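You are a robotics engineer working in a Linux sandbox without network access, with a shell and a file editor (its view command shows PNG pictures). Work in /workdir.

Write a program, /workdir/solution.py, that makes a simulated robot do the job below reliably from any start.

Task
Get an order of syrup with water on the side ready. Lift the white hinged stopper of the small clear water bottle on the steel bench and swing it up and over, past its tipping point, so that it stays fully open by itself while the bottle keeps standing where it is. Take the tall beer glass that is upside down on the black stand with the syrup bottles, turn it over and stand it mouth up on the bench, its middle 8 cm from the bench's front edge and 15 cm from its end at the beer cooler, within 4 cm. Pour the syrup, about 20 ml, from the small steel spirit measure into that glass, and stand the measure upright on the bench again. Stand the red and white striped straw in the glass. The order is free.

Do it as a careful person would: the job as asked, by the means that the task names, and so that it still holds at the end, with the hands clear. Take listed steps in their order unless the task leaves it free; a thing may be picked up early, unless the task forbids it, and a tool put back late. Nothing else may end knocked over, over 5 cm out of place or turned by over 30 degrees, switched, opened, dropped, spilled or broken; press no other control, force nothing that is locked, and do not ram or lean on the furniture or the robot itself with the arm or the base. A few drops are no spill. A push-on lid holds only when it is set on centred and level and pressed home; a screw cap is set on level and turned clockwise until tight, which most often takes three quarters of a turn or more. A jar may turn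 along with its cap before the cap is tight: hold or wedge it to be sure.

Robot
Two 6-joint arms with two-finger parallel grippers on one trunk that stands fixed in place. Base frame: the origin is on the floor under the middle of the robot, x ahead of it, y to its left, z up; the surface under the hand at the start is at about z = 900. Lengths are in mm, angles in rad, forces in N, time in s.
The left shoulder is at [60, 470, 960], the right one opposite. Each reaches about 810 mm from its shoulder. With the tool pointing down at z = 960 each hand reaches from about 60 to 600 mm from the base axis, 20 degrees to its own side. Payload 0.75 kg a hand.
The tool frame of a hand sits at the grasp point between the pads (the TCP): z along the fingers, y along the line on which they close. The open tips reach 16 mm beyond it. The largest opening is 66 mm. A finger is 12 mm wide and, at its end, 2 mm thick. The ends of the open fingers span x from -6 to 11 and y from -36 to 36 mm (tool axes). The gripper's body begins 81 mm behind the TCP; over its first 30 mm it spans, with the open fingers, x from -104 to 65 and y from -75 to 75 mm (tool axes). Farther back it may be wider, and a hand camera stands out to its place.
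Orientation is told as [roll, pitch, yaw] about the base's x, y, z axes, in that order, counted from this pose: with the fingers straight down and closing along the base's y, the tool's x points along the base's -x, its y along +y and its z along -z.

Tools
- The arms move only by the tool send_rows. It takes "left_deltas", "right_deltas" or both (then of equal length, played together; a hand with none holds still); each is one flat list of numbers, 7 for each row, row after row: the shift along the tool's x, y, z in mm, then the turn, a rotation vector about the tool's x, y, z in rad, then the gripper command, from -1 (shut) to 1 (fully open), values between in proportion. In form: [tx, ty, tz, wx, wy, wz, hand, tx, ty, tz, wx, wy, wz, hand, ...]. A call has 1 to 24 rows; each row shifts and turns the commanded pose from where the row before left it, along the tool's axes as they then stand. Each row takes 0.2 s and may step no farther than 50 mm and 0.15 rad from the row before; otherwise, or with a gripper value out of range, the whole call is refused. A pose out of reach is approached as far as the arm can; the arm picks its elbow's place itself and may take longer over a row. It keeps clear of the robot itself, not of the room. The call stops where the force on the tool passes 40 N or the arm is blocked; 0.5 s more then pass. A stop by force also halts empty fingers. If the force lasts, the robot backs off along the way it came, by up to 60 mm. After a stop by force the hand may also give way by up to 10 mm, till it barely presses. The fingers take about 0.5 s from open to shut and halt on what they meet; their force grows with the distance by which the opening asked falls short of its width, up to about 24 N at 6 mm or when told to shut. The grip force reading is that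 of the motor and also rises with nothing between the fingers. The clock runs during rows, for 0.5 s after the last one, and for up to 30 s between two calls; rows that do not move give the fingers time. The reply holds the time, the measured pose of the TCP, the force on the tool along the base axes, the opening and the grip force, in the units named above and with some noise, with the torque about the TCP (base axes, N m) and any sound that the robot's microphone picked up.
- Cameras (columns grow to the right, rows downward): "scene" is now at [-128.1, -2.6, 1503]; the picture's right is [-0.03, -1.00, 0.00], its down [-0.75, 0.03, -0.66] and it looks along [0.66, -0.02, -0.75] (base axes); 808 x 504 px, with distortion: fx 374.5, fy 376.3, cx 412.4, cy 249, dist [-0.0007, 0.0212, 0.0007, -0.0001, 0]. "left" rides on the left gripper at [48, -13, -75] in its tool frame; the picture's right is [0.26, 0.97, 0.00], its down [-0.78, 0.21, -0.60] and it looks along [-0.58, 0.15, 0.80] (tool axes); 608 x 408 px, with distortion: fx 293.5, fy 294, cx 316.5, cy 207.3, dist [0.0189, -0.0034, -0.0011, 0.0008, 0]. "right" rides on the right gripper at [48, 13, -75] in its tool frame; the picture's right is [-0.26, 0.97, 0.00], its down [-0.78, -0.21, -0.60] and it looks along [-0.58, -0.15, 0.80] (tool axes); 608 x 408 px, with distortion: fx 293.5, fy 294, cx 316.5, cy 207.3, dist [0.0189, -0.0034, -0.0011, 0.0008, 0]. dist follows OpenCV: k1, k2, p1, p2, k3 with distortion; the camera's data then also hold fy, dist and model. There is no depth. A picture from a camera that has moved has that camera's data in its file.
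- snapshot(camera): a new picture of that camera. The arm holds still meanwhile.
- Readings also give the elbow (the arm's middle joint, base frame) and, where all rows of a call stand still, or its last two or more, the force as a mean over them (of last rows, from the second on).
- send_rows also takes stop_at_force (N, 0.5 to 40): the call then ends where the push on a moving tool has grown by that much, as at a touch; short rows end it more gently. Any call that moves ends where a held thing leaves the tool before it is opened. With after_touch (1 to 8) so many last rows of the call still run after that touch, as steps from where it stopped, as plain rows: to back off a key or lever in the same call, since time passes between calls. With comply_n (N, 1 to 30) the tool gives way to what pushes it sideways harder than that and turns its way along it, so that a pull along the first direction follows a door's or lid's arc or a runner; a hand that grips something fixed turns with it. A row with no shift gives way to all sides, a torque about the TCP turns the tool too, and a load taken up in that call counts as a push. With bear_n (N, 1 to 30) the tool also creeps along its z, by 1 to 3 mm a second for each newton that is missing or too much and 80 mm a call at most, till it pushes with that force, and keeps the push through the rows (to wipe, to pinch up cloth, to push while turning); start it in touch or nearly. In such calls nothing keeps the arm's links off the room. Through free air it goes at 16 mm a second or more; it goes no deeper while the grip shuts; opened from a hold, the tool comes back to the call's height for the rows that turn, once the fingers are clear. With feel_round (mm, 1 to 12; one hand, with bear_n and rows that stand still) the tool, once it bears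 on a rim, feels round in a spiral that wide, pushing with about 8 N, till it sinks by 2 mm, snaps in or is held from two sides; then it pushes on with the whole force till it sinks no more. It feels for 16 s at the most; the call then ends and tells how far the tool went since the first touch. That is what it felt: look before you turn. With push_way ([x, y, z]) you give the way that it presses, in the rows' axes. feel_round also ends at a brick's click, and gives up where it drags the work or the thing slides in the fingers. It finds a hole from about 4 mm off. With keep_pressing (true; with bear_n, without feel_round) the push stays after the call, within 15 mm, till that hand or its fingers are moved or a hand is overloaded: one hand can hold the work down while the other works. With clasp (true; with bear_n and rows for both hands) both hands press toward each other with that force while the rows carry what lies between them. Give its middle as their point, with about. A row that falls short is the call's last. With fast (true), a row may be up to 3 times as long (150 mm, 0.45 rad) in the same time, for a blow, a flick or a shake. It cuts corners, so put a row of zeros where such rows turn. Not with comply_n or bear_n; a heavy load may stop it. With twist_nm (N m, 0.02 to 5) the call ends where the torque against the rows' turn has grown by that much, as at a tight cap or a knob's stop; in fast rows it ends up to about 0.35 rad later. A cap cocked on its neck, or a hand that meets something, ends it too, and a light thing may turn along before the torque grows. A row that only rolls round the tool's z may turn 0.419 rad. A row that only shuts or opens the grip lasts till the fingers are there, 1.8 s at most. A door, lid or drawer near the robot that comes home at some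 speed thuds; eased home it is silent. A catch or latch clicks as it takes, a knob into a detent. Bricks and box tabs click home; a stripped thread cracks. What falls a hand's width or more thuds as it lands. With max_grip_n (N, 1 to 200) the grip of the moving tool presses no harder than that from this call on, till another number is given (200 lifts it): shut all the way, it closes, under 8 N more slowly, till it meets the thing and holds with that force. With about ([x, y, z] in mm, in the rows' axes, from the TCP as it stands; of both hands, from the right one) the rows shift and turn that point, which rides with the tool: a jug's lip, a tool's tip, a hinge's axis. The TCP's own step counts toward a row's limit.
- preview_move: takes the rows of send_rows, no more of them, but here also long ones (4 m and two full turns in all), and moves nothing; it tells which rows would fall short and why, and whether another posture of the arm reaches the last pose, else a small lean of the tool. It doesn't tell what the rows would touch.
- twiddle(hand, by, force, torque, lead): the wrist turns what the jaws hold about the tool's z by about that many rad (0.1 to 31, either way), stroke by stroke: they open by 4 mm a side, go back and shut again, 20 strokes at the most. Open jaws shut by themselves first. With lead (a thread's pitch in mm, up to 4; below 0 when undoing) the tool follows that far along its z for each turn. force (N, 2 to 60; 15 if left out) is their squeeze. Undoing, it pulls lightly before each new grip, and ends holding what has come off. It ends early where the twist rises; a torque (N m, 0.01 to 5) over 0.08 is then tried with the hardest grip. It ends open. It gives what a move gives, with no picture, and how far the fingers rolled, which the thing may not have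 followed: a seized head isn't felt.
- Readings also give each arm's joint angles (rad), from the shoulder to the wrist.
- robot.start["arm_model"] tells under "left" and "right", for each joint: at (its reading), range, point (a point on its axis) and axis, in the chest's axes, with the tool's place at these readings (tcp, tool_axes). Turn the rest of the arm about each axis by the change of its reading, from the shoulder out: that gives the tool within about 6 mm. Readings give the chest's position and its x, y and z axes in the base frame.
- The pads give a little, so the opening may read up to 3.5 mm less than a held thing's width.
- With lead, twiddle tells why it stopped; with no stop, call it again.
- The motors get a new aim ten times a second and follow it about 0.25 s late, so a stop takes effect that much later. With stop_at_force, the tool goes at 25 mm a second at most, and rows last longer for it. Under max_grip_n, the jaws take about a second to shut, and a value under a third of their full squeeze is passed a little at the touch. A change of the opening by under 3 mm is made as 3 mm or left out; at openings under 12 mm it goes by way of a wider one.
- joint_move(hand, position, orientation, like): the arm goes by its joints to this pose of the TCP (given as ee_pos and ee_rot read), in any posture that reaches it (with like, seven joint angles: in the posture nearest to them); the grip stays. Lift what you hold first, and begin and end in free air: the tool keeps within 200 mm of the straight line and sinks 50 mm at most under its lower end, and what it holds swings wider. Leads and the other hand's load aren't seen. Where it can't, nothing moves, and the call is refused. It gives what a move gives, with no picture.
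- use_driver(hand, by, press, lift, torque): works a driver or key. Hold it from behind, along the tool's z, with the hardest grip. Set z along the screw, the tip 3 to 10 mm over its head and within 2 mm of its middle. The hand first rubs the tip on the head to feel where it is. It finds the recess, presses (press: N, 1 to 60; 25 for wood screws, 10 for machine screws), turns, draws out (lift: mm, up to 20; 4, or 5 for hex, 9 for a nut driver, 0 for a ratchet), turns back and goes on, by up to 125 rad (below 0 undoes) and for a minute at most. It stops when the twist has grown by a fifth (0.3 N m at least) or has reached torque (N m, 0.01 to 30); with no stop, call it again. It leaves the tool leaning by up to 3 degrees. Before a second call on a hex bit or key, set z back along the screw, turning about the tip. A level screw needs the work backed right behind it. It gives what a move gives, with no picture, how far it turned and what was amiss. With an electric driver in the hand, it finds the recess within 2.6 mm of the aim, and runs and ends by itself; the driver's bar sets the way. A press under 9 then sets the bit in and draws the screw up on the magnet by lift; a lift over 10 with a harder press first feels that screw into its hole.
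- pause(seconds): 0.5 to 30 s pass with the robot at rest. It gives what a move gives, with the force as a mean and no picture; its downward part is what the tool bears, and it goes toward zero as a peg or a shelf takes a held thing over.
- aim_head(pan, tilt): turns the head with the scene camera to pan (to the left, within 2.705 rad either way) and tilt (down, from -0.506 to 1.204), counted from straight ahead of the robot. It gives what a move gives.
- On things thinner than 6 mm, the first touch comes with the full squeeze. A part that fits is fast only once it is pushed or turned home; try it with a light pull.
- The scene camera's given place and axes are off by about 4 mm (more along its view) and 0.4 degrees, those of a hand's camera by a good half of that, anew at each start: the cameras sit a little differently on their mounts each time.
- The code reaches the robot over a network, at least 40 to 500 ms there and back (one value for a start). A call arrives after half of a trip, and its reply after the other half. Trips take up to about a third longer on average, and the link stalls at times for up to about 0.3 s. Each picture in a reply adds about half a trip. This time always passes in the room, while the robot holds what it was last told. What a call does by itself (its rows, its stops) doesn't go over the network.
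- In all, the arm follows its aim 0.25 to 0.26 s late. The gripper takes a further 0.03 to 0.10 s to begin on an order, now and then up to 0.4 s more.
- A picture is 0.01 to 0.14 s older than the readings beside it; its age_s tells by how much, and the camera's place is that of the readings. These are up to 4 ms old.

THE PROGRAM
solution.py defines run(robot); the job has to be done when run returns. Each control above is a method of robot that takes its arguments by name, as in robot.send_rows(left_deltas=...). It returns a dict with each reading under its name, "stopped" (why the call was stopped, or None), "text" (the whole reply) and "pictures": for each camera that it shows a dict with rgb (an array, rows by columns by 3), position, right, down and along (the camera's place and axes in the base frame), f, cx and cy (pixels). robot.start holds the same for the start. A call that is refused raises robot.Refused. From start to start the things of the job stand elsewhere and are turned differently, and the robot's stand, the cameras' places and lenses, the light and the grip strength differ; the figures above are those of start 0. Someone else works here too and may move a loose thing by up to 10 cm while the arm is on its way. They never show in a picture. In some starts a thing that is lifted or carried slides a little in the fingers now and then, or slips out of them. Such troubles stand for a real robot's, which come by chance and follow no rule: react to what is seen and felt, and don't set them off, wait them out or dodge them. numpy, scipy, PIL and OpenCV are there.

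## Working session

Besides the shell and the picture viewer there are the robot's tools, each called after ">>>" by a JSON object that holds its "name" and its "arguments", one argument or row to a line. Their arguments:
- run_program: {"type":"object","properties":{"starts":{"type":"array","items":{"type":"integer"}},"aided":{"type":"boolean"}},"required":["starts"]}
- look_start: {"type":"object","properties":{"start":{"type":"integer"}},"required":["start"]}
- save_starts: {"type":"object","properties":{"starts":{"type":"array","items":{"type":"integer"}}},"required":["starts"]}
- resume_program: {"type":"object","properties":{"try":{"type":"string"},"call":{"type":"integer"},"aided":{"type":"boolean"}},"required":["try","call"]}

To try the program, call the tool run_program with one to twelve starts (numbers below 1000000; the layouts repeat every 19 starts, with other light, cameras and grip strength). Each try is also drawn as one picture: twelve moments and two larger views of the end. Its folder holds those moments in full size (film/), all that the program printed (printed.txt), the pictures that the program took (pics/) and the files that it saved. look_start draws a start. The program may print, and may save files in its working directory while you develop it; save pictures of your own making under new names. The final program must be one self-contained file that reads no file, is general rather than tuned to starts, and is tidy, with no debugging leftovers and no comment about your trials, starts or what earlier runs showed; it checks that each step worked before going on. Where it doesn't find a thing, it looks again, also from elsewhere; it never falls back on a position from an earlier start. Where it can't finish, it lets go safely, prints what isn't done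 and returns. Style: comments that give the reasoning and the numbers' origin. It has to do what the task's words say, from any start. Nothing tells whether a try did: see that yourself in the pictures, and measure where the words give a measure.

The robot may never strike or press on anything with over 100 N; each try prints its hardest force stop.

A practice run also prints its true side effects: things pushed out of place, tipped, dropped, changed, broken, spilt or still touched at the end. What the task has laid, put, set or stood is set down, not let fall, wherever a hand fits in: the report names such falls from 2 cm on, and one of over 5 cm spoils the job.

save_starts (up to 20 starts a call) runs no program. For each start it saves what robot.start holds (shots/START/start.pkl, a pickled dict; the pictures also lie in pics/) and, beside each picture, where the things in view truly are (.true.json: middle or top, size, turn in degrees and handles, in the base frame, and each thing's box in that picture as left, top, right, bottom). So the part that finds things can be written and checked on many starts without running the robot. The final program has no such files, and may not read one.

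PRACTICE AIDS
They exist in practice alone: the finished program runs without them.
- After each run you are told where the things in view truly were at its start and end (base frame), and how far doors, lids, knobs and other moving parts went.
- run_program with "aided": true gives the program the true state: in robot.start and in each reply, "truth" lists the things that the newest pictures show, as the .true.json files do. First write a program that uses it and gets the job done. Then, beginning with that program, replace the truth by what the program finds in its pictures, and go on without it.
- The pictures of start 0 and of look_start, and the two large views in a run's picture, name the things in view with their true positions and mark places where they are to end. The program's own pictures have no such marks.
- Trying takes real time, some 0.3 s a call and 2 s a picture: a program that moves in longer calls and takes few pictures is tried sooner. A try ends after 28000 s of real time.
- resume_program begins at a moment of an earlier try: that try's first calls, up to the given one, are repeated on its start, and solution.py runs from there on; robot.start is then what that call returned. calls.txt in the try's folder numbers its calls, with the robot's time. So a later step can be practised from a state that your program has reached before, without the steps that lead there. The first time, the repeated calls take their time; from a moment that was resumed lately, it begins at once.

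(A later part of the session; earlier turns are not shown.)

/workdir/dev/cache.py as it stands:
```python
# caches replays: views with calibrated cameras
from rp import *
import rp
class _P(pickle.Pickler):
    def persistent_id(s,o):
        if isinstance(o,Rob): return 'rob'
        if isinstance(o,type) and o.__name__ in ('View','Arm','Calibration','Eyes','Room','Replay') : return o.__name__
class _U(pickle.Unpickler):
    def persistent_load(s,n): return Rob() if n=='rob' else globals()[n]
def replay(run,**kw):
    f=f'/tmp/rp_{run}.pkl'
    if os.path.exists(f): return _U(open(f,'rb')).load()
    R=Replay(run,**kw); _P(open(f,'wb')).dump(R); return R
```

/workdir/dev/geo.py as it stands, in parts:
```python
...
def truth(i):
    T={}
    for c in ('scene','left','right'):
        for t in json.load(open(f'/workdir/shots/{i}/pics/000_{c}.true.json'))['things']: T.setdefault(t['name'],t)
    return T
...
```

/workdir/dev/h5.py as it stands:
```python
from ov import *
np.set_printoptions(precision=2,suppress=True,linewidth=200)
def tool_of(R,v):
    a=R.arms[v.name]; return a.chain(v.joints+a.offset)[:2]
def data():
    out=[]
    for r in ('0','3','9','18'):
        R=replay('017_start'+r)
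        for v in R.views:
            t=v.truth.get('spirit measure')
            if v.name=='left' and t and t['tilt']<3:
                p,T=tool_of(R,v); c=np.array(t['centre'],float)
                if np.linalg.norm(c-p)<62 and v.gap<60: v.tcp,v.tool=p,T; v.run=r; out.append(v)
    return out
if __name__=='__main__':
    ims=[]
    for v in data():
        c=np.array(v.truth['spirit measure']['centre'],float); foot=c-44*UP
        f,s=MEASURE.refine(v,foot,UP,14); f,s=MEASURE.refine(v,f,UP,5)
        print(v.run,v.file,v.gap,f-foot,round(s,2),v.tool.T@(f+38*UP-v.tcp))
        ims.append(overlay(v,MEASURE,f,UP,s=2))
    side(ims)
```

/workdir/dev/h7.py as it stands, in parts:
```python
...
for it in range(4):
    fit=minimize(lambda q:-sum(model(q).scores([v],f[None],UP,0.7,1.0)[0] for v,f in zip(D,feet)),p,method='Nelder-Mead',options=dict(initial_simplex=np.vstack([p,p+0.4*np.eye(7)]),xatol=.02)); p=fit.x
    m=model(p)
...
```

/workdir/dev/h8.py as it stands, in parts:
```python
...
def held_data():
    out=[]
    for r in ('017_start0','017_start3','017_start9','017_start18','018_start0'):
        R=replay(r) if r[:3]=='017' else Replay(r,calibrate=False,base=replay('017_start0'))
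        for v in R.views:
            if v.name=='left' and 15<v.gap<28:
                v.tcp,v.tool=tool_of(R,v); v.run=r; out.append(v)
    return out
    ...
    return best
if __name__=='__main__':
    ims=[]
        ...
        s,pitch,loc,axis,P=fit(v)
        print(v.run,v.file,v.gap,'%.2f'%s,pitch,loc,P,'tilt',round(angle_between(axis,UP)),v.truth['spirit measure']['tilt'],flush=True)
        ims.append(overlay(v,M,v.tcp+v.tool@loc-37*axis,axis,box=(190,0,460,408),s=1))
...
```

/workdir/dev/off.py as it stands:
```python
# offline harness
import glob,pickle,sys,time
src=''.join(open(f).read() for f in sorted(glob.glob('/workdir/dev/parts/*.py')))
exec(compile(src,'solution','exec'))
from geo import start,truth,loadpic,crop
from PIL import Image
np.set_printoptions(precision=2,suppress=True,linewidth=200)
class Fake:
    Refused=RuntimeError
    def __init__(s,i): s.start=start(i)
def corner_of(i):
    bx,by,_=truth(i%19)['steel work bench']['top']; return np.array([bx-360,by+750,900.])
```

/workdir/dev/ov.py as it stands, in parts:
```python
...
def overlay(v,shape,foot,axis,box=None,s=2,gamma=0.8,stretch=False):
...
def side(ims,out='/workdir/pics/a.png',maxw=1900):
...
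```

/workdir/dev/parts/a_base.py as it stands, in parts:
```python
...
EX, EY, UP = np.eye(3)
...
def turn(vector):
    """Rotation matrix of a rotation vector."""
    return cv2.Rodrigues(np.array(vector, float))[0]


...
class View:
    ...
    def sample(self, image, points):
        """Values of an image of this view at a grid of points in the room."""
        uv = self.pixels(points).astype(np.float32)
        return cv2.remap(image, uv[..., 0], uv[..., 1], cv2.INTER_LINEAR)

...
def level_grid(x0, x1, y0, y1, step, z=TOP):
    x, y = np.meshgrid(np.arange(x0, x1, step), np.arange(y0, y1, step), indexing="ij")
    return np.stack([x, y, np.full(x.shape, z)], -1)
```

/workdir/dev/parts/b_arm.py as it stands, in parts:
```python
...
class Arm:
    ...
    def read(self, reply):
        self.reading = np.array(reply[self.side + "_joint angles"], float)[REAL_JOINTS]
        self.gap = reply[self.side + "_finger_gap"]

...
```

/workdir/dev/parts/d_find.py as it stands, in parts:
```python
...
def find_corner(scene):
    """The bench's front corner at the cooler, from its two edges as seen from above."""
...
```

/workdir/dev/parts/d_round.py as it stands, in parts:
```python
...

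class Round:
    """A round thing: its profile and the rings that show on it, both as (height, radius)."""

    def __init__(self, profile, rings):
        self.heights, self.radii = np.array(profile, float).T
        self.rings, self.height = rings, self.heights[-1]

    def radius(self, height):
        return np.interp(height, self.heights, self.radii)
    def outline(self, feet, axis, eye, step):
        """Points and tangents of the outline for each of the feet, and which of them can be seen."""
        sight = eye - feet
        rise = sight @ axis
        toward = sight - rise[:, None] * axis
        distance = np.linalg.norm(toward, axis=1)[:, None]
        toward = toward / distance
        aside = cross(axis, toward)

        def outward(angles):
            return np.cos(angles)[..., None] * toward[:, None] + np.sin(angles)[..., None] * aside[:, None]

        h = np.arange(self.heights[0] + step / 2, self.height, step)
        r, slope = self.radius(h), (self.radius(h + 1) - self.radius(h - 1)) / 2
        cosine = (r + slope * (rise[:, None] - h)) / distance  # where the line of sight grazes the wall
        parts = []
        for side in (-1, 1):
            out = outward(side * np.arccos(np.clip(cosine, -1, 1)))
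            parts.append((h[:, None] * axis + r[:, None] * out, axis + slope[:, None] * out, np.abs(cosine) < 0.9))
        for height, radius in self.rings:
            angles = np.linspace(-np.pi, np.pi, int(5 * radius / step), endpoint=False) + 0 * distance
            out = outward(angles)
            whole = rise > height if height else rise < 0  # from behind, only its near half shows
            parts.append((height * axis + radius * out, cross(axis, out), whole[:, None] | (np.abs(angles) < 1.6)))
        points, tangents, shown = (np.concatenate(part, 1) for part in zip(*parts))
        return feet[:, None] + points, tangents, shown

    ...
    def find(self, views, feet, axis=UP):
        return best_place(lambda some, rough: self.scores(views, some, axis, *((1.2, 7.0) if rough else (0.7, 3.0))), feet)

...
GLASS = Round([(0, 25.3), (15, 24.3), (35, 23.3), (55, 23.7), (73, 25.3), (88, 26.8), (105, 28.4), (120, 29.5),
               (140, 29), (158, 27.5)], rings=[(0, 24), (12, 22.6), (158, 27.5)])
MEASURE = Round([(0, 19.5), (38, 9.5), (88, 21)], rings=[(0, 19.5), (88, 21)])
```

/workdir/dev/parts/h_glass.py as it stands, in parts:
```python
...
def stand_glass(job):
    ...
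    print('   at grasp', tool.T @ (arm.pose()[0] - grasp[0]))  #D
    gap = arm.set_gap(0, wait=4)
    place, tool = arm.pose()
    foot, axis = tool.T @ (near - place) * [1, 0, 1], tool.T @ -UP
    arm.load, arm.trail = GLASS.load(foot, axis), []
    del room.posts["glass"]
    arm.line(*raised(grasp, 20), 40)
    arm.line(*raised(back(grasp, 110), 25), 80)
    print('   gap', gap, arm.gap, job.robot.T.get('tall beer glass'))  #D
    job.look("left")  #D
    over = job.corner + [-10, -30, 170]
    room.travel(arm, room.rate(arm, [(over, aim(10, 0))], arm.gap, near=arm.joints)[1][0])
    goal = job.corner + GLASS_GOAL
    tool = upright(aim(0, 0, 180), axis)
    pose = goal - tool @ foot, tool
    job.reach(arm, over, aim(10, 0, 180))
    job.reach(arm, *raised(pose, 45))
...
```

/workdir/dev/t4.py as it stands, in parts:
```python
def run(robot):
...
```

View /workdir/pics/a.png

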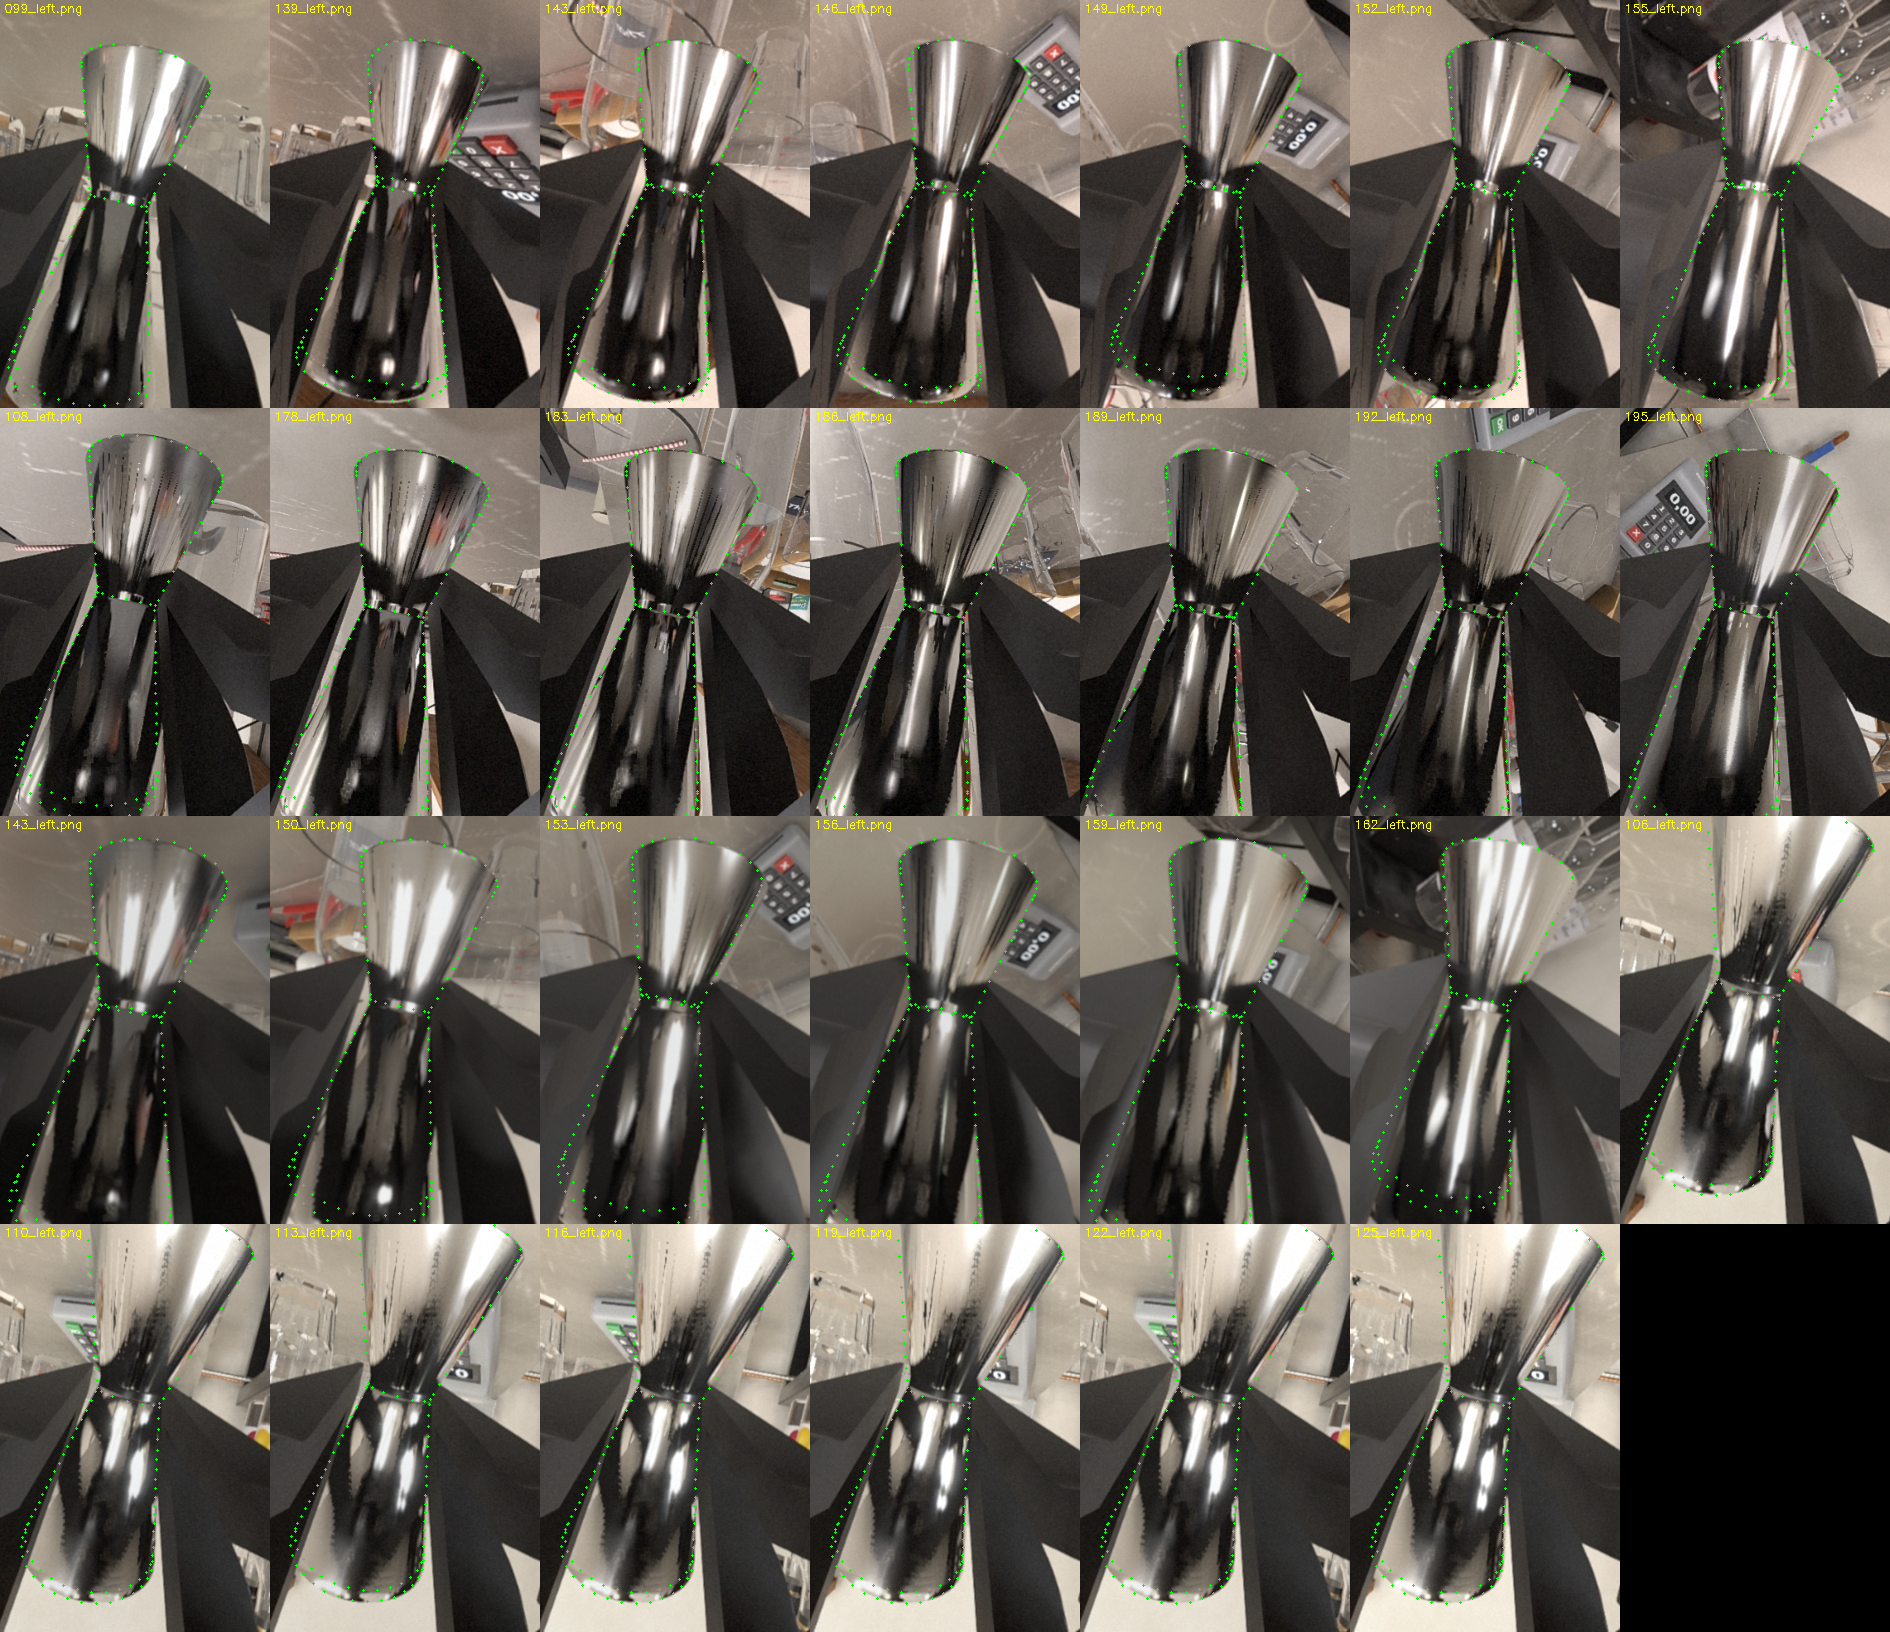

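```bash
cd /workdir/dev; cat > h9.py <<'E'
from h5 import *
ims=[]
for r in ('0','3','9','18'):
    R=replay('017_start'+r)
    for v in R.views:
        if v.name=='left' and 44<v.gap<49 and v.tag=='glass':
            p,T=tool_of(R,v); t=v.truth['tall beer glass']; ax=UP if t['tilt']<90 else -UP
            print(r,v.file,t['centre'],t['tilt'],p)
            ims.append(overlay(v,GLASS,p-58*ax,ax,box=(100,0,560,408),s=1))
side(ims)
E
python3 h9.py | grep -v match
```

```text
0 130_left.png [436.0, 370.0, 1000.0] 179 [ 439.91  367.88 1022.91]
0 136_left.png [345.0, 91.0, 1023.0] 0 [ 344.91   90.59 1002.34]
3 095_left.png [499.0, 440.0, 997.0] 180 [ 504.74  433.59 1016.42]
3 102_left.png [395.0, 189.0, 1023.0] 0 [ 398.48  184.35 1002.14]
9 138_left.png [506.0, 383.0, 995.0] 180 [ 495.24  386.84 1016.45]
9 144_left.png [395.0, 136.0, 1024.0] 1 [ 385.68  140.08 1003.9 ]
18 101_left.png [554.0, 382.0, 994.0] 180 [ 548.65  382.55 1014.38]
18 108_left.png [443.0, 138.0, 1024.0] 0 [ 439.36  139.32 1002.48]
```

View /workdir/pics/a.png

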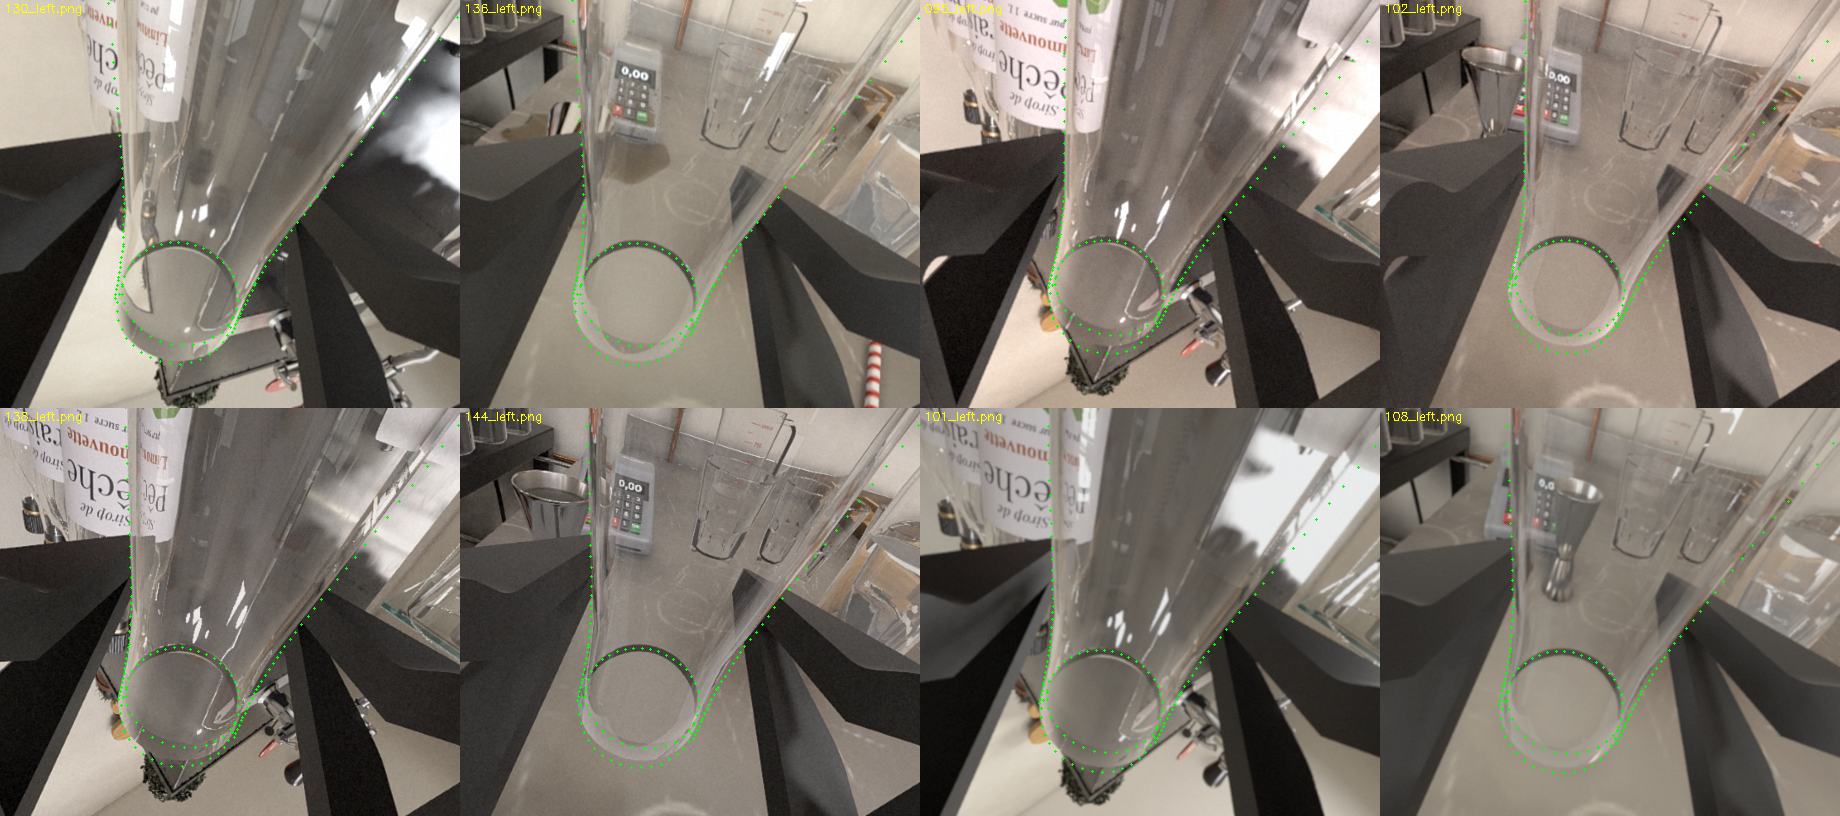

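```bash
cd /workdir/dev; python3 - <<'E'
import re
f='parts/d_round.py'; s=open(f).read()
s=s.replace("angles = np.linspace(-np.pi, np.pi, int(5 * radius / step), endpoint=False) + 0 * distance","angles = np.linspace(-np.pi, np.pi, int(RINGPTS(radius) / step), endpoint=False) + 0 * distance")
s=s.replace("class Round:","RINGPTS = lambda r: 5 * r\nclass Round:")
s=s.replace("MEASURE = Round([(0, 19.5), (38, 9.5), (88, 21)], rings=[(0, 19.5), (88, 21)])","MEASURE = Round([(0, 18.8), (36.5, 8.6), (88, 21.5)], rings=[(0, 18.8), (36.2, 8.7), (85.2, 20.7), (88, 21.5)])")
open(f,'w').write(s)
E
cat > h10.py <<'E'
from h8 import *
import off
def in_hand(self, view, pose, grip, height, axis, prior=0.0):
    tcp, tool = pose
    def scores(shifts, angle, blur):
        now = tool @ turn(np.radians(angle) * EY) @ axis
        return self.scores([view], tcp + (grip + shifts) @ tool.T - height * now, now, blur, 3.0) - prior*(abs(angle)+np.linalg.norm(shifts,axis=1))
    x,z=np.meshgrid(np.arange(-14,14.1,1),np.arange(-14,14.1,2.0)); shifts=np.c_[x.ravel(),0*x.ravel(),z.ravel()]
    rough=[(s.max(),*shifts[s.argmax()],a) for a in np.arange(-36,37,3.0) for s in [scores(shifts,a,2.0)]]
    fits=[]
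    for _,*first in sorted(rough)[-6:]:
        fit=minimize(lambda v:0.02*v[1]**2-scores(v[None,:3],v[3],1.0)[0],first,method='Nelder-Mead',options=dict(initial_simplex=np.vstack([first,first+np.diag([.5,.5,1.5,2])]),xatol=.1,fatol=1e-3))
        fits.append((-fit.fun,*fit.x))
    return np.array(max(fits))
def glass_data():
    out=[]
    for r in ('0','3','9','18'):
        R=replay('017_start'+r)
        for v in R.views:
            if v.name=='left' and 44<v.gap<49 and v.tag=='glass': v.tcp,v.tool=tool_of(R,v); v.run=r; out.append(v)
    return out
if __name__=='__main__':
    D=held_data(); G=glass_data()
    for name,f in (('5r',lambda r:5*r),('130',lambda r:130),('220',lambda r:220)):
        off.RINGPTS=f; print(name)
        ax=np.array([-np.cos(np.radians(36)),0,-np.sin(np.radians(36))]); err=[]
        for v in D:
            t0=time.time(); r=in_hand(MEASURE,v,(v.tcp,v.tool),np.zeros(3),37,ax)
            e=r[4]-(17 if v.run[:3]=='018' else 0)*np.sign(r[4]); err.append(e)
            print('  ',v.run,v.file,r,'%.1fs'%(time.time()-t0))
        print('rms',np.sqrt(np.mean(np.square(err))))
        for v in G:
            ax=v.tool.T@(UP if v.truth['tall beer glass']['tilt']<90 else -UP)
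            print('  ',v.run,v.file,in_hand(GLASS,v,(v.tcp,v.tool),np.zeros(3),58,ax))
E
python3 h10.py | grep -v match
```

```text
5r
   017_start0 099_left.png [ 0.39 -2.72  0.29  1.36  4.68] 0.5s
   017_start3 139_left.png [ 0.3   2.78  0.13  0.16 -9.78] 0.5s
   017_start3 143_left.png [ 0.3   1.46 -0.13 -0.13  0.8 ] 0.5s
   017_start3 146_left.png [ 0.3   1.72 -0.62 -0.38 -0.15] 0.5s
   017_start3 149_left.png [ 0.31  1.75 -0.62 -0.37  1.13] 0.5s
   017_start3 152_left.png [ 0.35  1.74 -0.31 -0.11  0.37] 0.5s
   017_start3 155_left.png [ 0.26  1.61  0.04 -0.05  0.38] 0.5s
   017_start9 108_left.png [ 0.38  1.27 -0.16 -2.58  3.2 ] 0.5s
   017_start9 178_left.png [ 0.37 -1.16 -0.03 -5.14  0.01] 0.5s
   017_start9 183_left.png [ 0.3  -1.24  0.23 -4.88  0.05] 0.5s
   017_start9 186_left.png [ 0.38 -1.88  0.37  0.08  3.56] 0.5s
   017_start9 189_left.png [ 0.33 -1.34 -0.26 -4.46  1.59] 0.4s
   017_start9 192_left.png [ 0.35 -5.9  -0.27  2.15  8.19] 0.5s
   017_start9 195_left.png [ 0.36 -3.05 -0.44  0.46 12.43] 0.5s
   017_start18 143_left.png [ 0.33  1.66 -0.24 -2.7   2.96] 0.5s
   017_start18 150_left.png [ 0.28 -6.32  0.72 14.65 20.59] 0.5s
   017_start18 153_left.png [ 0.28 -7.03  0.45 15.15 18.87] 0.5s
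   017_start18 156_left.png [ 0.32 -5.83 -0.09 13.33 17.01] 0.4s
   017_start18 159_left.png [ 0.33  1.87 -0.2  -2.06  3.3 ] 0.4s
   017_start18 162_left.png [ 0.21  1.23  0.11  6.26 10.45] 0.4s
   018_start0 106_left.png [ 0.44 10.    0.51 -0.11 18.28] 0.5s
   018_start0 110_left.png [ 0.32  9.78  0.58 -0.08 18.43] 0.5s
   018_start0 113_left.png [ 0.4   9.77  0.52  0.09 18.09] 0.5s
   018_start0 116_left.png [ 0.33  9.9   0.67 -0.04 18.23] 0.4s
   018_start0 119_left.png [ 0.4   9.78  0.54  0.06 18.21] 0.5s
   018_start0 122_left.png [ 0.33  9.82  0.61 -0.07 18.49] 0.5s
   018_start0 125_left.png [ 0.4   9.89  0.52  0.02 18.11] 0.5s
rms 7.640250514056822
   0 130_left.png [ 0.61 -2.48  0.43  2.06 -0.12]
   0 136_left.png [ 0.5  -0.98  0.44  1.82  0.17]
   3 095_left.png [ 0.57 -2.67 -0.2   3.76  0.54]
   3 102_left.png [ 0.54 -1.45 -0.02  3.57  0.22]
   9 138_left.png [ 0.54 -1.51 -0.21  2.22  0.54]
   9 144_left.png [  0.5  -10.92   0.33   6.46   2.  ]
   18 101_left.png [  0.56  -9.85  -0.03 -14.75  17.9 ]
   18 108_left.png [ 0.46 -1.36 -0.17  3.88 -1.33]
130
   017_start0 099_left.png [ 0.38 -2.52  0.36  0.86  3.72] 0.5s
   017_start3 139_left.png [ 0.27  2.52 -0.28  0.96 -7.49] 0.5s
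   017_start3 143_left.png [ 0.27  2.82 -0.07  0.48 -6.65] 0.5s
   017_start3 146_left.png [ 0.27  2.97 -0.71  0.26 -6.46] 0.5s
   017_start3 149_left.png [  0.25  10.48  -0.07 -10.03  18.4 ] 0.5s
   017_start3 152_left.png [ 0.3   1.73 -0.37 -0.12  0.73] 0.5s
   017_start3 155_left.png [0.2  1.65 0.31 0.13 0.34] 0.5s
   017_start9 108_left.png [ 0.34  1.17 -0.11 -1.93  4.26] 0.6s
   017_start9 178_left.png [ 0.37 -1.26 -0.05 -5.07  0.51] 0.6s
   017_start9 183_left.png [ 0.32 -1.29  0.21 -4.94  0.45] 0.6s
   017_start9 186_left.png [ 0.36 -1.99  0.27  0.79  4.72] 0.5s
   017_start9 189_left.png [ 0.28  1.41  0.08 -7.   -7.83] 0.5s
   017_start9 192_left.png [ 0.32 -1.87 -0.11 -2.94  5.27] 0.6s
   017_start9 195_left.png [ 0.36 -1.22 -0.08 -5.11  0.48] 0.5s
   017_start18 143_left.png [ 0.27  1.81 -0.25 -2.91  2.86] 0.5s
   017_start18 150_left.png [ 0.27  3.01  0.63 -2.14 -7.91] 0.5s
   017_start18 153_left.png [ 0.25  3.51 -0.33 -2.8  -7.91] 0.5s
   017_start18 156_left.png [ 0.25 -6.79  0.05 13.9  16.27] 0.5s
   017_start18 159_left.png [ 0.28  1.74 -0.19 -1.94  3.8 ] 0.6s
   017_start18 162_left.png [ 0.22  1.2   0.14  5.69 10.5 ] 0.5s
   018_start0 106_left.png [ 0.45  9.98  0.51 -0.02 18.22] 0.5s
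   018_start0 110_left.png [ 0.33  9.85  0.55  0.02 18.21] 0.5s
   018_start0 113_left.png [ 0.4   9.99  0.49  0.01 17.96] 0.6s
   018_start0 116_left.png [ 0.35  9.86  0.53 -0.16 18.51] 0.5s
   018_start0 119_left.png [ 0.41  9.95  0.53  0.   17.98] 0.6s
   018_start0 122_left.png [ 0.35  9.99  0.53 -0.19 18.4 ] 0.5s
   018_start0 125_left.png [ 0.4   9.96  0.52  0.   18.01] 0.5s
rms 6.550220131868114
   0 130_left.png [ 0.61 -2.93  0.44  2.26 -0.26]
   0 136_left.png [ 0.51 -0.44  0.34  1.52  0.17]
   3 095_left.png [ 0.56 -1.94 -0.14  3.44  0.22]
   3 102_left.png [ 0.55 -1.38 -0.09  3.38  0.2 ]
   9 138_left.png [ 0.54 -1.47 -0.19  2.23  0.53]
   9 144_left.png [ 0.51 -1.92 -0.03  2.84  0.97]
   18 101_left.png [ 0.59 -2.19  0.01  2.53  0.03]
   18 108_left.png [ 0.47 -1.29 -0.04  4.21 -1.41]
220
   017_start0 099_left.png [ 0.35 -2.49  0.4   0.8   3.53] 0.9s
   017_start3 139_left.png [ 0.26  2.75 -0.15  0.2  -8.75] 0.9s
   017_start3 143_left.png [ 0.3   1.51 -0.23 -0.25  1.41] 0.9s
   017_start3 146_left.png [ 0.26  3.03 -0.19  0.2  -7.49] 0.9s
   017_start3 149_left.png [ 0.25  3.1  -0.26  0.29 -5.45] 0.9s
   017_start3 152_left.png [ 0.3   1.79 -0.3  -0.15  0.5 ] 0.9s
   017_start3 155_left.png [ 0.21  1.66  0.01 -0.    0.54] 0.8s
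   017_start9 108_left.png [ 0.34  0.94 -0.05 -1.09  6.  ] 0.9s
   017_start9 178_left.png [ 0.36 -1.22 -0.12 -5.15  0.6 ] 0.9s
   017_start9 183_left.png [ 0.31 -1.36  0.43 -4.9  -0.06] 0.9s
   017_start9 186_left.png [ 0.34 -1.88  0.31  0.14  3.57] 0.9s
   017_start9 189_left.png [ 0.31 -1.11 -0.21 -5.26 -0.21] 0.9s
   017_start9 192_left.png [ 0.32 -1.22 -0.1  -5.02  0.56] 0.9s
   017_start9 195_left.png [ 0.35 -1.25 -0.06 -5.1   0.6 ] 0.9s
   017_start18 143_left.png [ 0.25  1.29  0.29 -0.65  5.41] 0.9s
   017_start18 150_left.png [ 0.26  2.87  0.63 -1.88 -7.16] 0.9s
   017_start18 153_left.png [ 0.24  3.47 -0.26 -2.78 -7.59] 0.9s
   017_start18 156_left.png [ 0.23  3.72 -0.08 -3.04 -6.27] 0.9s
   017_start18 159_left.png [ 0.26  1.92 -0.1  -2.33  3.16] 0.9s
   017_start18 162_left.png [0.22 1.37 0.26 4.99 8.9 ] 0.9s
   018_start0 106_left.png [ 0.45 10.04  0.37 -0.12 18.39] 0.9s
   018_start0 110_left.png [ 0.32 10.    0.47 -0.14 18.42] 0.9s
   018_start0 113_left.png [ 0.4   9.99  0.4  -0.   18.17] 0.9s
   018_start0 116_left.png [ 0.33  9.88  0.54 -0.11 18.46] 0.9s
   018_start0 119_left.png [ 0.4  10.01  0.39 -0.08 18.28] 0.8s
   018_start0 122_left.png [ 0.32  9.98  0.48 -0.12 18.41] 0.8s
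   018_start0 125_left.png [ 0.4  10.05  0.39 -0.1  18.26] 0.9s
rms 4.331004352817562
   0 130_left.png [ 0.6  -2.85  0.48  2.14 -0.15]
   0 136_left.png [ 0.51 -0.37  0.27  1.42  0.12]
   3 095_left.png [ 0.52 -2.52 -0.2   3.72  0.52]
   3 102_left.png [ 0.54 -1.31 -0.1   3.35  0.23]
   9 138_left.png [ 0.52 -1.37 -0.18  2.17  0.44]
   9 144_left.png [ 0.51 -1.81 -0.04  2.69  0.97]
   18 101_left.png [  0.57  -2.76   0.14 -13.12  13.24]
   18 108_left.png [ 0.47 -0.35 -0.13  3.52 -1.62]
```

```bash
cd /workdir/dev; ls /workdir/runs; ls /tmp/rp_*; cat > h11.py <<'E'
from ov import *
import off
np.set_printoptions(precision=2,suppress=True,linewidth=200)
models={'old':(Round([(0, 19.5), (38, 9.5), (88, 21)], rings=[(0, 19.5), (88, 21)]),lambda r:5*r),
 'new2':(Round([(0, 18.8), (36.5, 8.6), (88, 21.5)], rings=[(0, 18.8), (88, 21.3)]),lambda r:5*r),
 'new2h':(Round([(0, 18.8), (36.5, 8.6), (88, 21.5)], rings=[(0, 18.8), (88, 21.3)]),lambda r:10*r),
 'new4':(MEASURE,lambda r:5*r),'new4h':(MEASURE,lambda r:10*r)}
for run in ('017_start0','017_start3','017_start9','017_start18'):
    R=replay(run); C=find_corner(R.views[0])
    t0=np.array(R.views[0].truth['spirit measure']['centre'])*[1,1,0]+[0,0,900]
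    for v in R.views:
        t=v.truth['spirit measure']
        if t['tilt']>2 or t['centre'][2]>946: continue
        if v.name!='scene' and v.tag!='': continue
        foot=np.array(t['centre'])*[1,1,0]+[0,0,900]
        if not v.sample(v.free,(foot+44*UP)[None,None])[0,0]: continue
        P=C+level_grid(10,380,-650,-10,3.0,0).reshape(-1,3); d=np.linalg.norm(P-foot,axis=1)
        out=[]
        for k,(m,f) in models.items():
            off.RINGPTS=f
            a,sa=m.find([v],P[d<14]); b,sb=m.find([v],P[(d>35)&(d<140)])
            out.append('%s %.2f/%.2f'%(k,sa,sb))
        print(run,v.file,*out,a-foot,flush=True)
E
python3 h11.py | grep -v match
```

```text
002_start1
003_start0
004_start0
005_start3
006_start3
007_start3
007_start8
008_start11
009_start0
010_start5
011_start0
011_start3
011_start7
012_start0
013_start0
014_start0
015_start0
016_start0
016_start11
016_start3
017_start0
017_start18
017_start3
017_start9
018_start0
/tmp/rp_016_start11.pkl
/tmp/rp_016_start3.pkl
/tmp/rp_017_start0.pkl
/tmp/rp_017_start18.pkl
/tmp/rp_017_start3.pkl
/tmp/rp_017_start9.pkl
017_start0 002_scene.png old 0.66/0.31 new2 0.65/0.31 new2h 0.60/0.34 new4 0.53/0.31 new4h 0.47/0.33 [ 2.  -2.7  0. ]
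017_start0 006_left.png old 0.54/0.26 new2 0.54/0.24 new2h 0.45/0.24 new4 0.41/0.18 new4h 0.32/0.27 [ 0.9 -1.6  0. ]
017_start0 009_left.png old 0.57/0.26 new2 0.58/0.28 new2h 0.56/0.28 new4 0.50/0.21 new4h 0.49/0.22 [ 2.4 -4.3  0. ]
017_start0 012_left.png old 0.64/0.26 new2 0.63/0.25 new2h 0.60/0.26 new4 0.49/0.22 new4h 0.44/0.24 [ 2.  -3.5  0. ]
017_start0 015_left.png old 0.65/0.26 new2 0.64/0.24 new2h 0.64/0.24 new4 0.56/0.21 new4h 0.53/0.21 [ 2.4 -3.1  0. ]
017_start0 018_left.png old 0.68/0.24 new2 0.70/0.24 new2h 0.65/0.26 new4 0.54/0.24 new4h 0.49/0.30 [ 3.9 -3.9  0. ]
017_start0 022_left.png old 0.76/0.23 new2 0.77/0.23 new2h 0.64/0.22 new4 0.52/0.23 new4h 0.39/0.26 [ 0.1 -3.1  0. ]
017_start0 028_right.png old 0.09/0.29 new2 0.10/0.28 new2h 0.06/0.25 new4 0.12/0.21 new4h 0.08/0.23 [-14.9 -10.7   0. ]
017_start0 032_right.png old 0.17/0.27 new2 0.16/0.26 new2h 0.19/0.29 new4 0.18/0.25 new4h 0.20/0.29 [ 2.4 11.1  0. ]
017_start0 042_right.png old 0.24/0.16 new2 0.21/0.16 new2h 0.18/0.19 new4 0.12/0.16 new4h 0.11/0.20 [-12.2   3.3   0. ]
017_start3 002_scene.png old 0.53/0.38 new2 0.50/0.38 new2h 0.51/0.40 new4 0.45/0.38 new4h 0.43/0.38 [ 7.9 -3.1  0. ]
017_start3 006_left.png old 0.44/0.30 new2 0.45/0.30 new2h 0.43/0.33 new4 0.38/0.32 new4h 0.35/0.36 [ 6.8 -3.9  0. ]
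017_start3 009_left.png old 0.58/0.32 new2 0.57/0.33 new2h 0.61/0.32 new4 0.56/0.31 new4h 0.58/0.31 [ 8.3 -5.4  0. ]
017_start3 017_left.png old 0.57/0.24 new2 0.58/0.23 new2h 0.57/0.27 new4 0.48/0.25 new4h 0.45/0.31 [ 8.3 -3.5  0. ]
017_start3 027_right.png old 0.25/0.28 new2 0.24/0.27 new2h 0.17/0.30 new4 0.12/0.28 new4h 0.05/0.33 [-13.5   2.5   0. ]
017_start3 031_right.png old 0.23/0.24 new2 0.22/0.25 new2h 0.19/0.23 new4 0.15/0.22 new4h 0.11/0.24 [13.9  2.9  0. ]
017_start3 041_right.png old 0.47/0.22 new2 0.48/0.23 new2h 0.43/0.26 new4 0.34/0.26 new4h 0.27/0.29 [ 7.9 -4.6  0. ]
017_start3 115_scene.png old 0.48/0.39 new2 0.44/0.39 new2h 0.43/0.41 new4 0.41/0.38 new4h 0.40/0.39 [ 7.9 -3.5  0. ]
017_start3 122_scene.png old 0.46/0.50 new2 0.43/0.51 new2h 0.42/0.41 new4 0.40/0.39 new4h 0.39/0.39 [ 7.9 -3.5  0. ]
017_start3 126_scene.png old 0.50/0.40 new2 0.47/0.39 new2h 0.45/0.41 new4 0.42/0.38 new4h 0.39/0.39 [ 8.3 -3.5  0. ]
017_start3 168_scene.png old 0.50/0.38 new2 0.48/0.39 new2h 0.44/0.41 new4 0.39/0.38 new4h 0.34/0.39 [ 6.7 -4.5  0. ]
017_start3 173_scene.png old 0.47/0.44 new2 0.45/0.43 new2h 0.42/0.41 new4 0.38/0.38 new4h 0.34/0.39 [ 6.  -4.9  0. ]
017_start3 176_scene.png old 0.46/0.38 new2 0.43/0.39 new2h 0.39/0.41 new4 0.35/0.38 new4h 0.30/0.39 [ 6.4 -5.6  0. ]
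017_start3 180_scene.png old 0.48/0.38 new2 0.46/0.39 new2h 0.44/0.41 new4 0.39/0.38 new4h 0.36/0.38 [ 6.4 -4.5  0. ]
017_start3 183_scene.png old 0.48/0.38 new2 0.47/0.39 new2h 0.44/0.41 new4 0.40/0.38 new4h 0.36/0.39 [ 6.  -4.5  0. ]
017_start3 199_scene.png old 0.49/0.39 new2 0.47/0.39 new2h 0.45/0.41 new4 0.40/0.38 new4h 0.36/0.39 [ 6.  -4.9  0. ]
017_start3 204_scene.png old 0.48/0.37 new2 0.47/0.36 new2h 0.43/0.31 new4 0.39/0.28 new4h 0.35/0.25 [ 6.  -3.7  0. ]
017_start3 207_scene.png old 0.49/0.37 new2 0.48/0.36 new2h 0.45/0.31 new4 0.40/0.28 new4h 0.36/0.25 [ 6.  -4.5  0. ]
017_start3 215_scene.png old 0.47/0.36 new2 0.46/0.35 new2h 0.44/0.39 new4 0.39/0.34 new4h 0.35/0.38 [ 6.  -4.9  0. ]
017_start3 219_scene.png old 0.48/0.37 new2 0.47/0.36 new2h 0.44/0.38 new4 0.39/0.36 new4h 0.36/0.37 [ 6.  -4.9  0. ]
017_start9 002_scene.png old 0.78/0.25 new2 0.76/0.25 new2h 0.75/0.29 new4 0.69/0.29 new4h 0.67/0.33 [-6.9  3.7  0. ]
017_start9 005_left.png old 0.42/0.26 new2 0.44/0.26 new2h 0.42/0.24 new4 0.32/0.19 new4h 0.27/0.16 [-6.1  3.   0. ]
017_start9 009_left.png old 0.75/0.20 new2 0.72/0.19 new2h 0.70/0.25 new4 0.65/0.24 new4h 0.62/0.28 [-8.   3.4  0. ]
017_start9 012_left.png old 0.75/0.20 new2 0.74/0.23 new2h 0.73/0.25 new4 0.57/0.21 new4h 0.54/0.22 [-6.9  2.6  0. ]
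017_start9 014_left.png old 0.63/0.21 new2 0.65/0.22 new2h 0.66/0.22 new4 0.56/0.20 new4h 0.55/0.20 [-6.9  4.1  0. ]
017_start9 017_left.png old 0.61/0.36 new2 0.59/0.35 new2h 0.62/0.32 new4 0.53/0.26 new4h 0.53/0.22 [-6.5  4.1  0. ]
017_start9 021_left.png old 0.60/0.23 new2 0.62/0.23 new2h 0.64/0.23 new4 0.55/0.21 new4h 0.55/0.24 [-5.4  3.8  0. ]
017_start9 027_right.png old 0.41/0.29 new2 0.39/0.29 new2h 0.36/0.26 new4 0.28/0.23 new4h 0.24/0.23 [-6.9  6.7  0. ]
017_start9 031_right.png old 0.55/0.26 new2 0.56/0.24 new2h 0.52/0.21 new4 0.47/0.22 new4h 0.42/0.22 [-8.7  6.   0. ]
017_start9 041_right.png old 0.36/0.22 new2 0.37/0.21 new2h 0.39/0.22 new4 0.26/0.22 new4h 0.26/0.23 [-1.3 11.2  0. ]
017_start9 052_scene.png old 0.79/0.28 new2 0.77/0.27 new2h 0.77/0.31 new4 0.72/0.31 new4h 0.70/0.34 [-6.9  3.7  0. ]
017_start9 085_scene.png old 0.80/0.29 new2 0.78/0.29 new2h 0.77/0.32 new4 0.72/0.33 new4h 0.70/0.36 [-6.9  3.7  0. ]
017_start9 094_scene.png old 0.78/0.32 new2 0.75/0.30 new2h 0.75/0.27 new4 0.69/0.28 new4h 0.67/0.31 [-7.3  4.1  0. ]
017_start9 119_scene.png old 0.65/0.33 new2 0.64/0.34 new2h 0.63/0.37 new4 0.57/0.35 new4h 0.55/0.37 [-7.1  5.5  0. ]
017_start9 156_scene.png old 0.51/0.31 new2 0.50/0.32 new2h 0.51/0.35 new4 0.47/0.34 new4h 0.47/0.36 [-7.5  5.5  0. ]
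017_start9 163_scene.png old 0.51/0.38 new2 0.51/0.33 new2h 0.51/0.35 new4 0.49/0.34 new4h 0.48/0.36 [-7.5  5.5  0. ]
017_start9 168_scene.png old 0.51/0.31 new2 0.51/0.32 new2h 0.51/0.35 new4 0.47/0.34 new4h 0.47/0.36 [-7.5  5.5  0. ]
017_start9 211_scene.png old 0.47/0.38 new2 0.47/0.35 new2h 0.47/0.37 new4 0.43/0.34 new4h 0.41/0.37 [-9.   4.8  0. ]
017_start9 216_scene.png old 0.46/0.38 new2 0.46/0.35 new2h 0.45/0.36 new4 0.42/0.33 new4h 0.41/0.36 [-9.   4.8  0. ]
017_start9 219_scene.png old 0.47/0.38 new2 0.47/0.35 new2h 0.46/0.37 new4 0.44/0.33 new4h 0.42/0.35 [-9.   4.8  0. ]
017_start9 223_scene.png old 0.46/0.37 new2 0.46/0.33 new2h 0.46/0.35 new4 0.42/0.34 new4h 0.41/0.36 [-9.   4.4  0. ]
017_start9 225_scene.png old 0.45/0.38 new2 0.45/0.35 new2h 0.44/0.36 new4 0.41/0.34 new4h 0.40/0.36 [-8.6  4.8  0. ]
017_start9 237_scene.png old 0.47/0.37 new2 0.46/0.34 new2h 0.46/0.35 new4 0.42/0.33 new4h 0.41/0.35 [-9.   4.8  0. ]
017_start9 242_scene.png old 0.48/0.38 new2 0.47/0.34 new2h 0.45/0.36 new4 0.42/0.27 new4h 0.39/0.26 [-9.   5.1  0. ]
017_start9 247_scene.png old 0.53/0.37 new2 0.50/0.34 new2h 0.50/0.36 new4 0.45/0.26 new4h 0.42/0.25 [-9.4  4.7  0. ]
017_start9 255_scene.png old 0.54/0.29 new2 0.53/0.30 new2h 0.52/0.34 new4 0.45/0.32 new4h 0.43/0.35 [-8.6  4.4  0. ]
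017_start9 259_scene.png old 0.46/0.41 new2 0.47/0.37 new2h 0.46/0.36 new4 0.42/0.33 new4h 0.40/0.35 [-8.6  5.1  0. ]
017_start18 002_scene.png old 0.50/0.31 new2 0.48/0.31 new2h 0.46/0.27 new4 0.39/0.25 new4h 0.36/0.31 [0.4 2.  0. ]
017_start18 006_left.png old 0.47/0.28 new2 0.45/0.28 new2h 0.37/0.33 new4 0.33/0.30 new4h 0.26/0.36 [ 7.2 -1.8  0. ]
017_start18 009_left.png old 0.60/0.34 new2 0.57/0.33 new2h 0.57/0.32 new4 0.49/0.33 new4h 0.48/0.37 [-0.7  1.6  0. ]
017_start18 017_left.png old 0.61/0.25 new2 0.61/0.25 new2h 0.59/0.30 new4 0.49/0.26 new4h 0.45/0.33 [-0.8  2.   0. ]
017_start18 021_left.png old 0.70/0.30 new2 0.71/0.28 new2h 0.60/0.27 new4 0.49/0.26 new4h 0.39/0.30 [-2.6  2.8  0. ]
017_start18 027_right.png old 0.08/0.27 new2 0.07/0.26 new2h 0.01/0.33 new4 0.00/0.23 new4h -0.04/0.29 [7.9 4.3 0. ]
017_start18 031_right.png old 0.27/0.35 new2 0.27/0.32 new2h 0.27/0.34 new4 0.22/0.32 new4h 0.20/0.33 [-5.6  5.   0. ]
017_start18 040_right.png old 0.49/0.21 new2 0.50/0.23 new2h 0.51/0.26 new4 0.40/0.22 new4h 0.38/0.27 [-1.9  2.4  0. ]
017_start18 117_scene.png old 0.34/0.30 new2 0.32/0.30 new2h 0.33/0.27 new4 0.30/0.26 new4h 0.29/0.33 [0.4 1.6 0. ]
017_start18 126_scene.png old 0.34/0.35 new2 0.33/0.33 new2h 0.34/0.36 new4 0.31/0.30 new4h 0.31/0.32 [1.1 2.4 0. ]
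017_start18 131_scene.png old 0.34/0.27 new2 0.32/0.26 new2h 0.32/0.29 new4 0.29/0.27 new4h 0.28/0.36 [0.4 1.6 0. ]
017_start18 175_scene.png old 0.30/0.31 new2 0.29/0.28 new2h 0.26/0.34 new4 0.22/0.30 new4h 0.19/0.36 [-3.5  0.9  0. ]
017_start18 180_scene.png old 0.25/0.33 new2 0.24/0.33 new2h 0.22/0.36 new4 0.17/0.32 new4h 0.14/0.34 [-2.7  1.7  0. ]
017_start18 185_scene.png old 0.26/0.38 new2 0.25/0.37 new2h 0.23/0.31 new4 0.19/0.33 new4h 0.16/0.35 [-3.5  0.9  0. ]
017_start18 189_scene.png old 0.27/0.32 new2 0.26/0.29 new2h 0.24/0.31 new4 0.20/0.29 new4h 0.18/0.35 [-3.5  0.9  0. ]
017_start18 192_scene.png old 0.26/0.32 new2 0.25/0.29 new2h 0.24/0.30 new4 0.19/0.28 new4h 0.17/0.36 [-3.5  0.9  0. ]
017_start18 202_scene.png old 0.26/0.31 new2 0.25/0.29 new2h 0.23/0.30 new4 0.19/0.28 new4h 0.16/0.36 [-3.5  0.9  0. ]
017_start18 207_scene.png old 0.25/0.33 new2 0.24/0.30 new2h 0.21/0.33 new4 0.17/0.31 new4h 0.14/0.35 [-3.9  0.9  0. ]
017_start18 211_scene.png old 0.21/0.31 new2 0.21/0.29 new2h 0.18/0.31 new4 0.13/0.30 new4h 0.10/0.34 [-3.5  0.5  0. ]
017_start18 219_scene.png old 0.22/0.29 new2 0.21/0.29 new2h 0.18/0.34 new4 0.16/0.30 new4h 0.13/0.36 [-1.7  1.6  0. ]
017_start18 223_scene.png old 0.25/0.31 new2 0.24/0.30 new2h 0.21/0.34 new4 0.19/0.31 new4h 0.15/0.36 [-1.2  1.3  0. ]
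```

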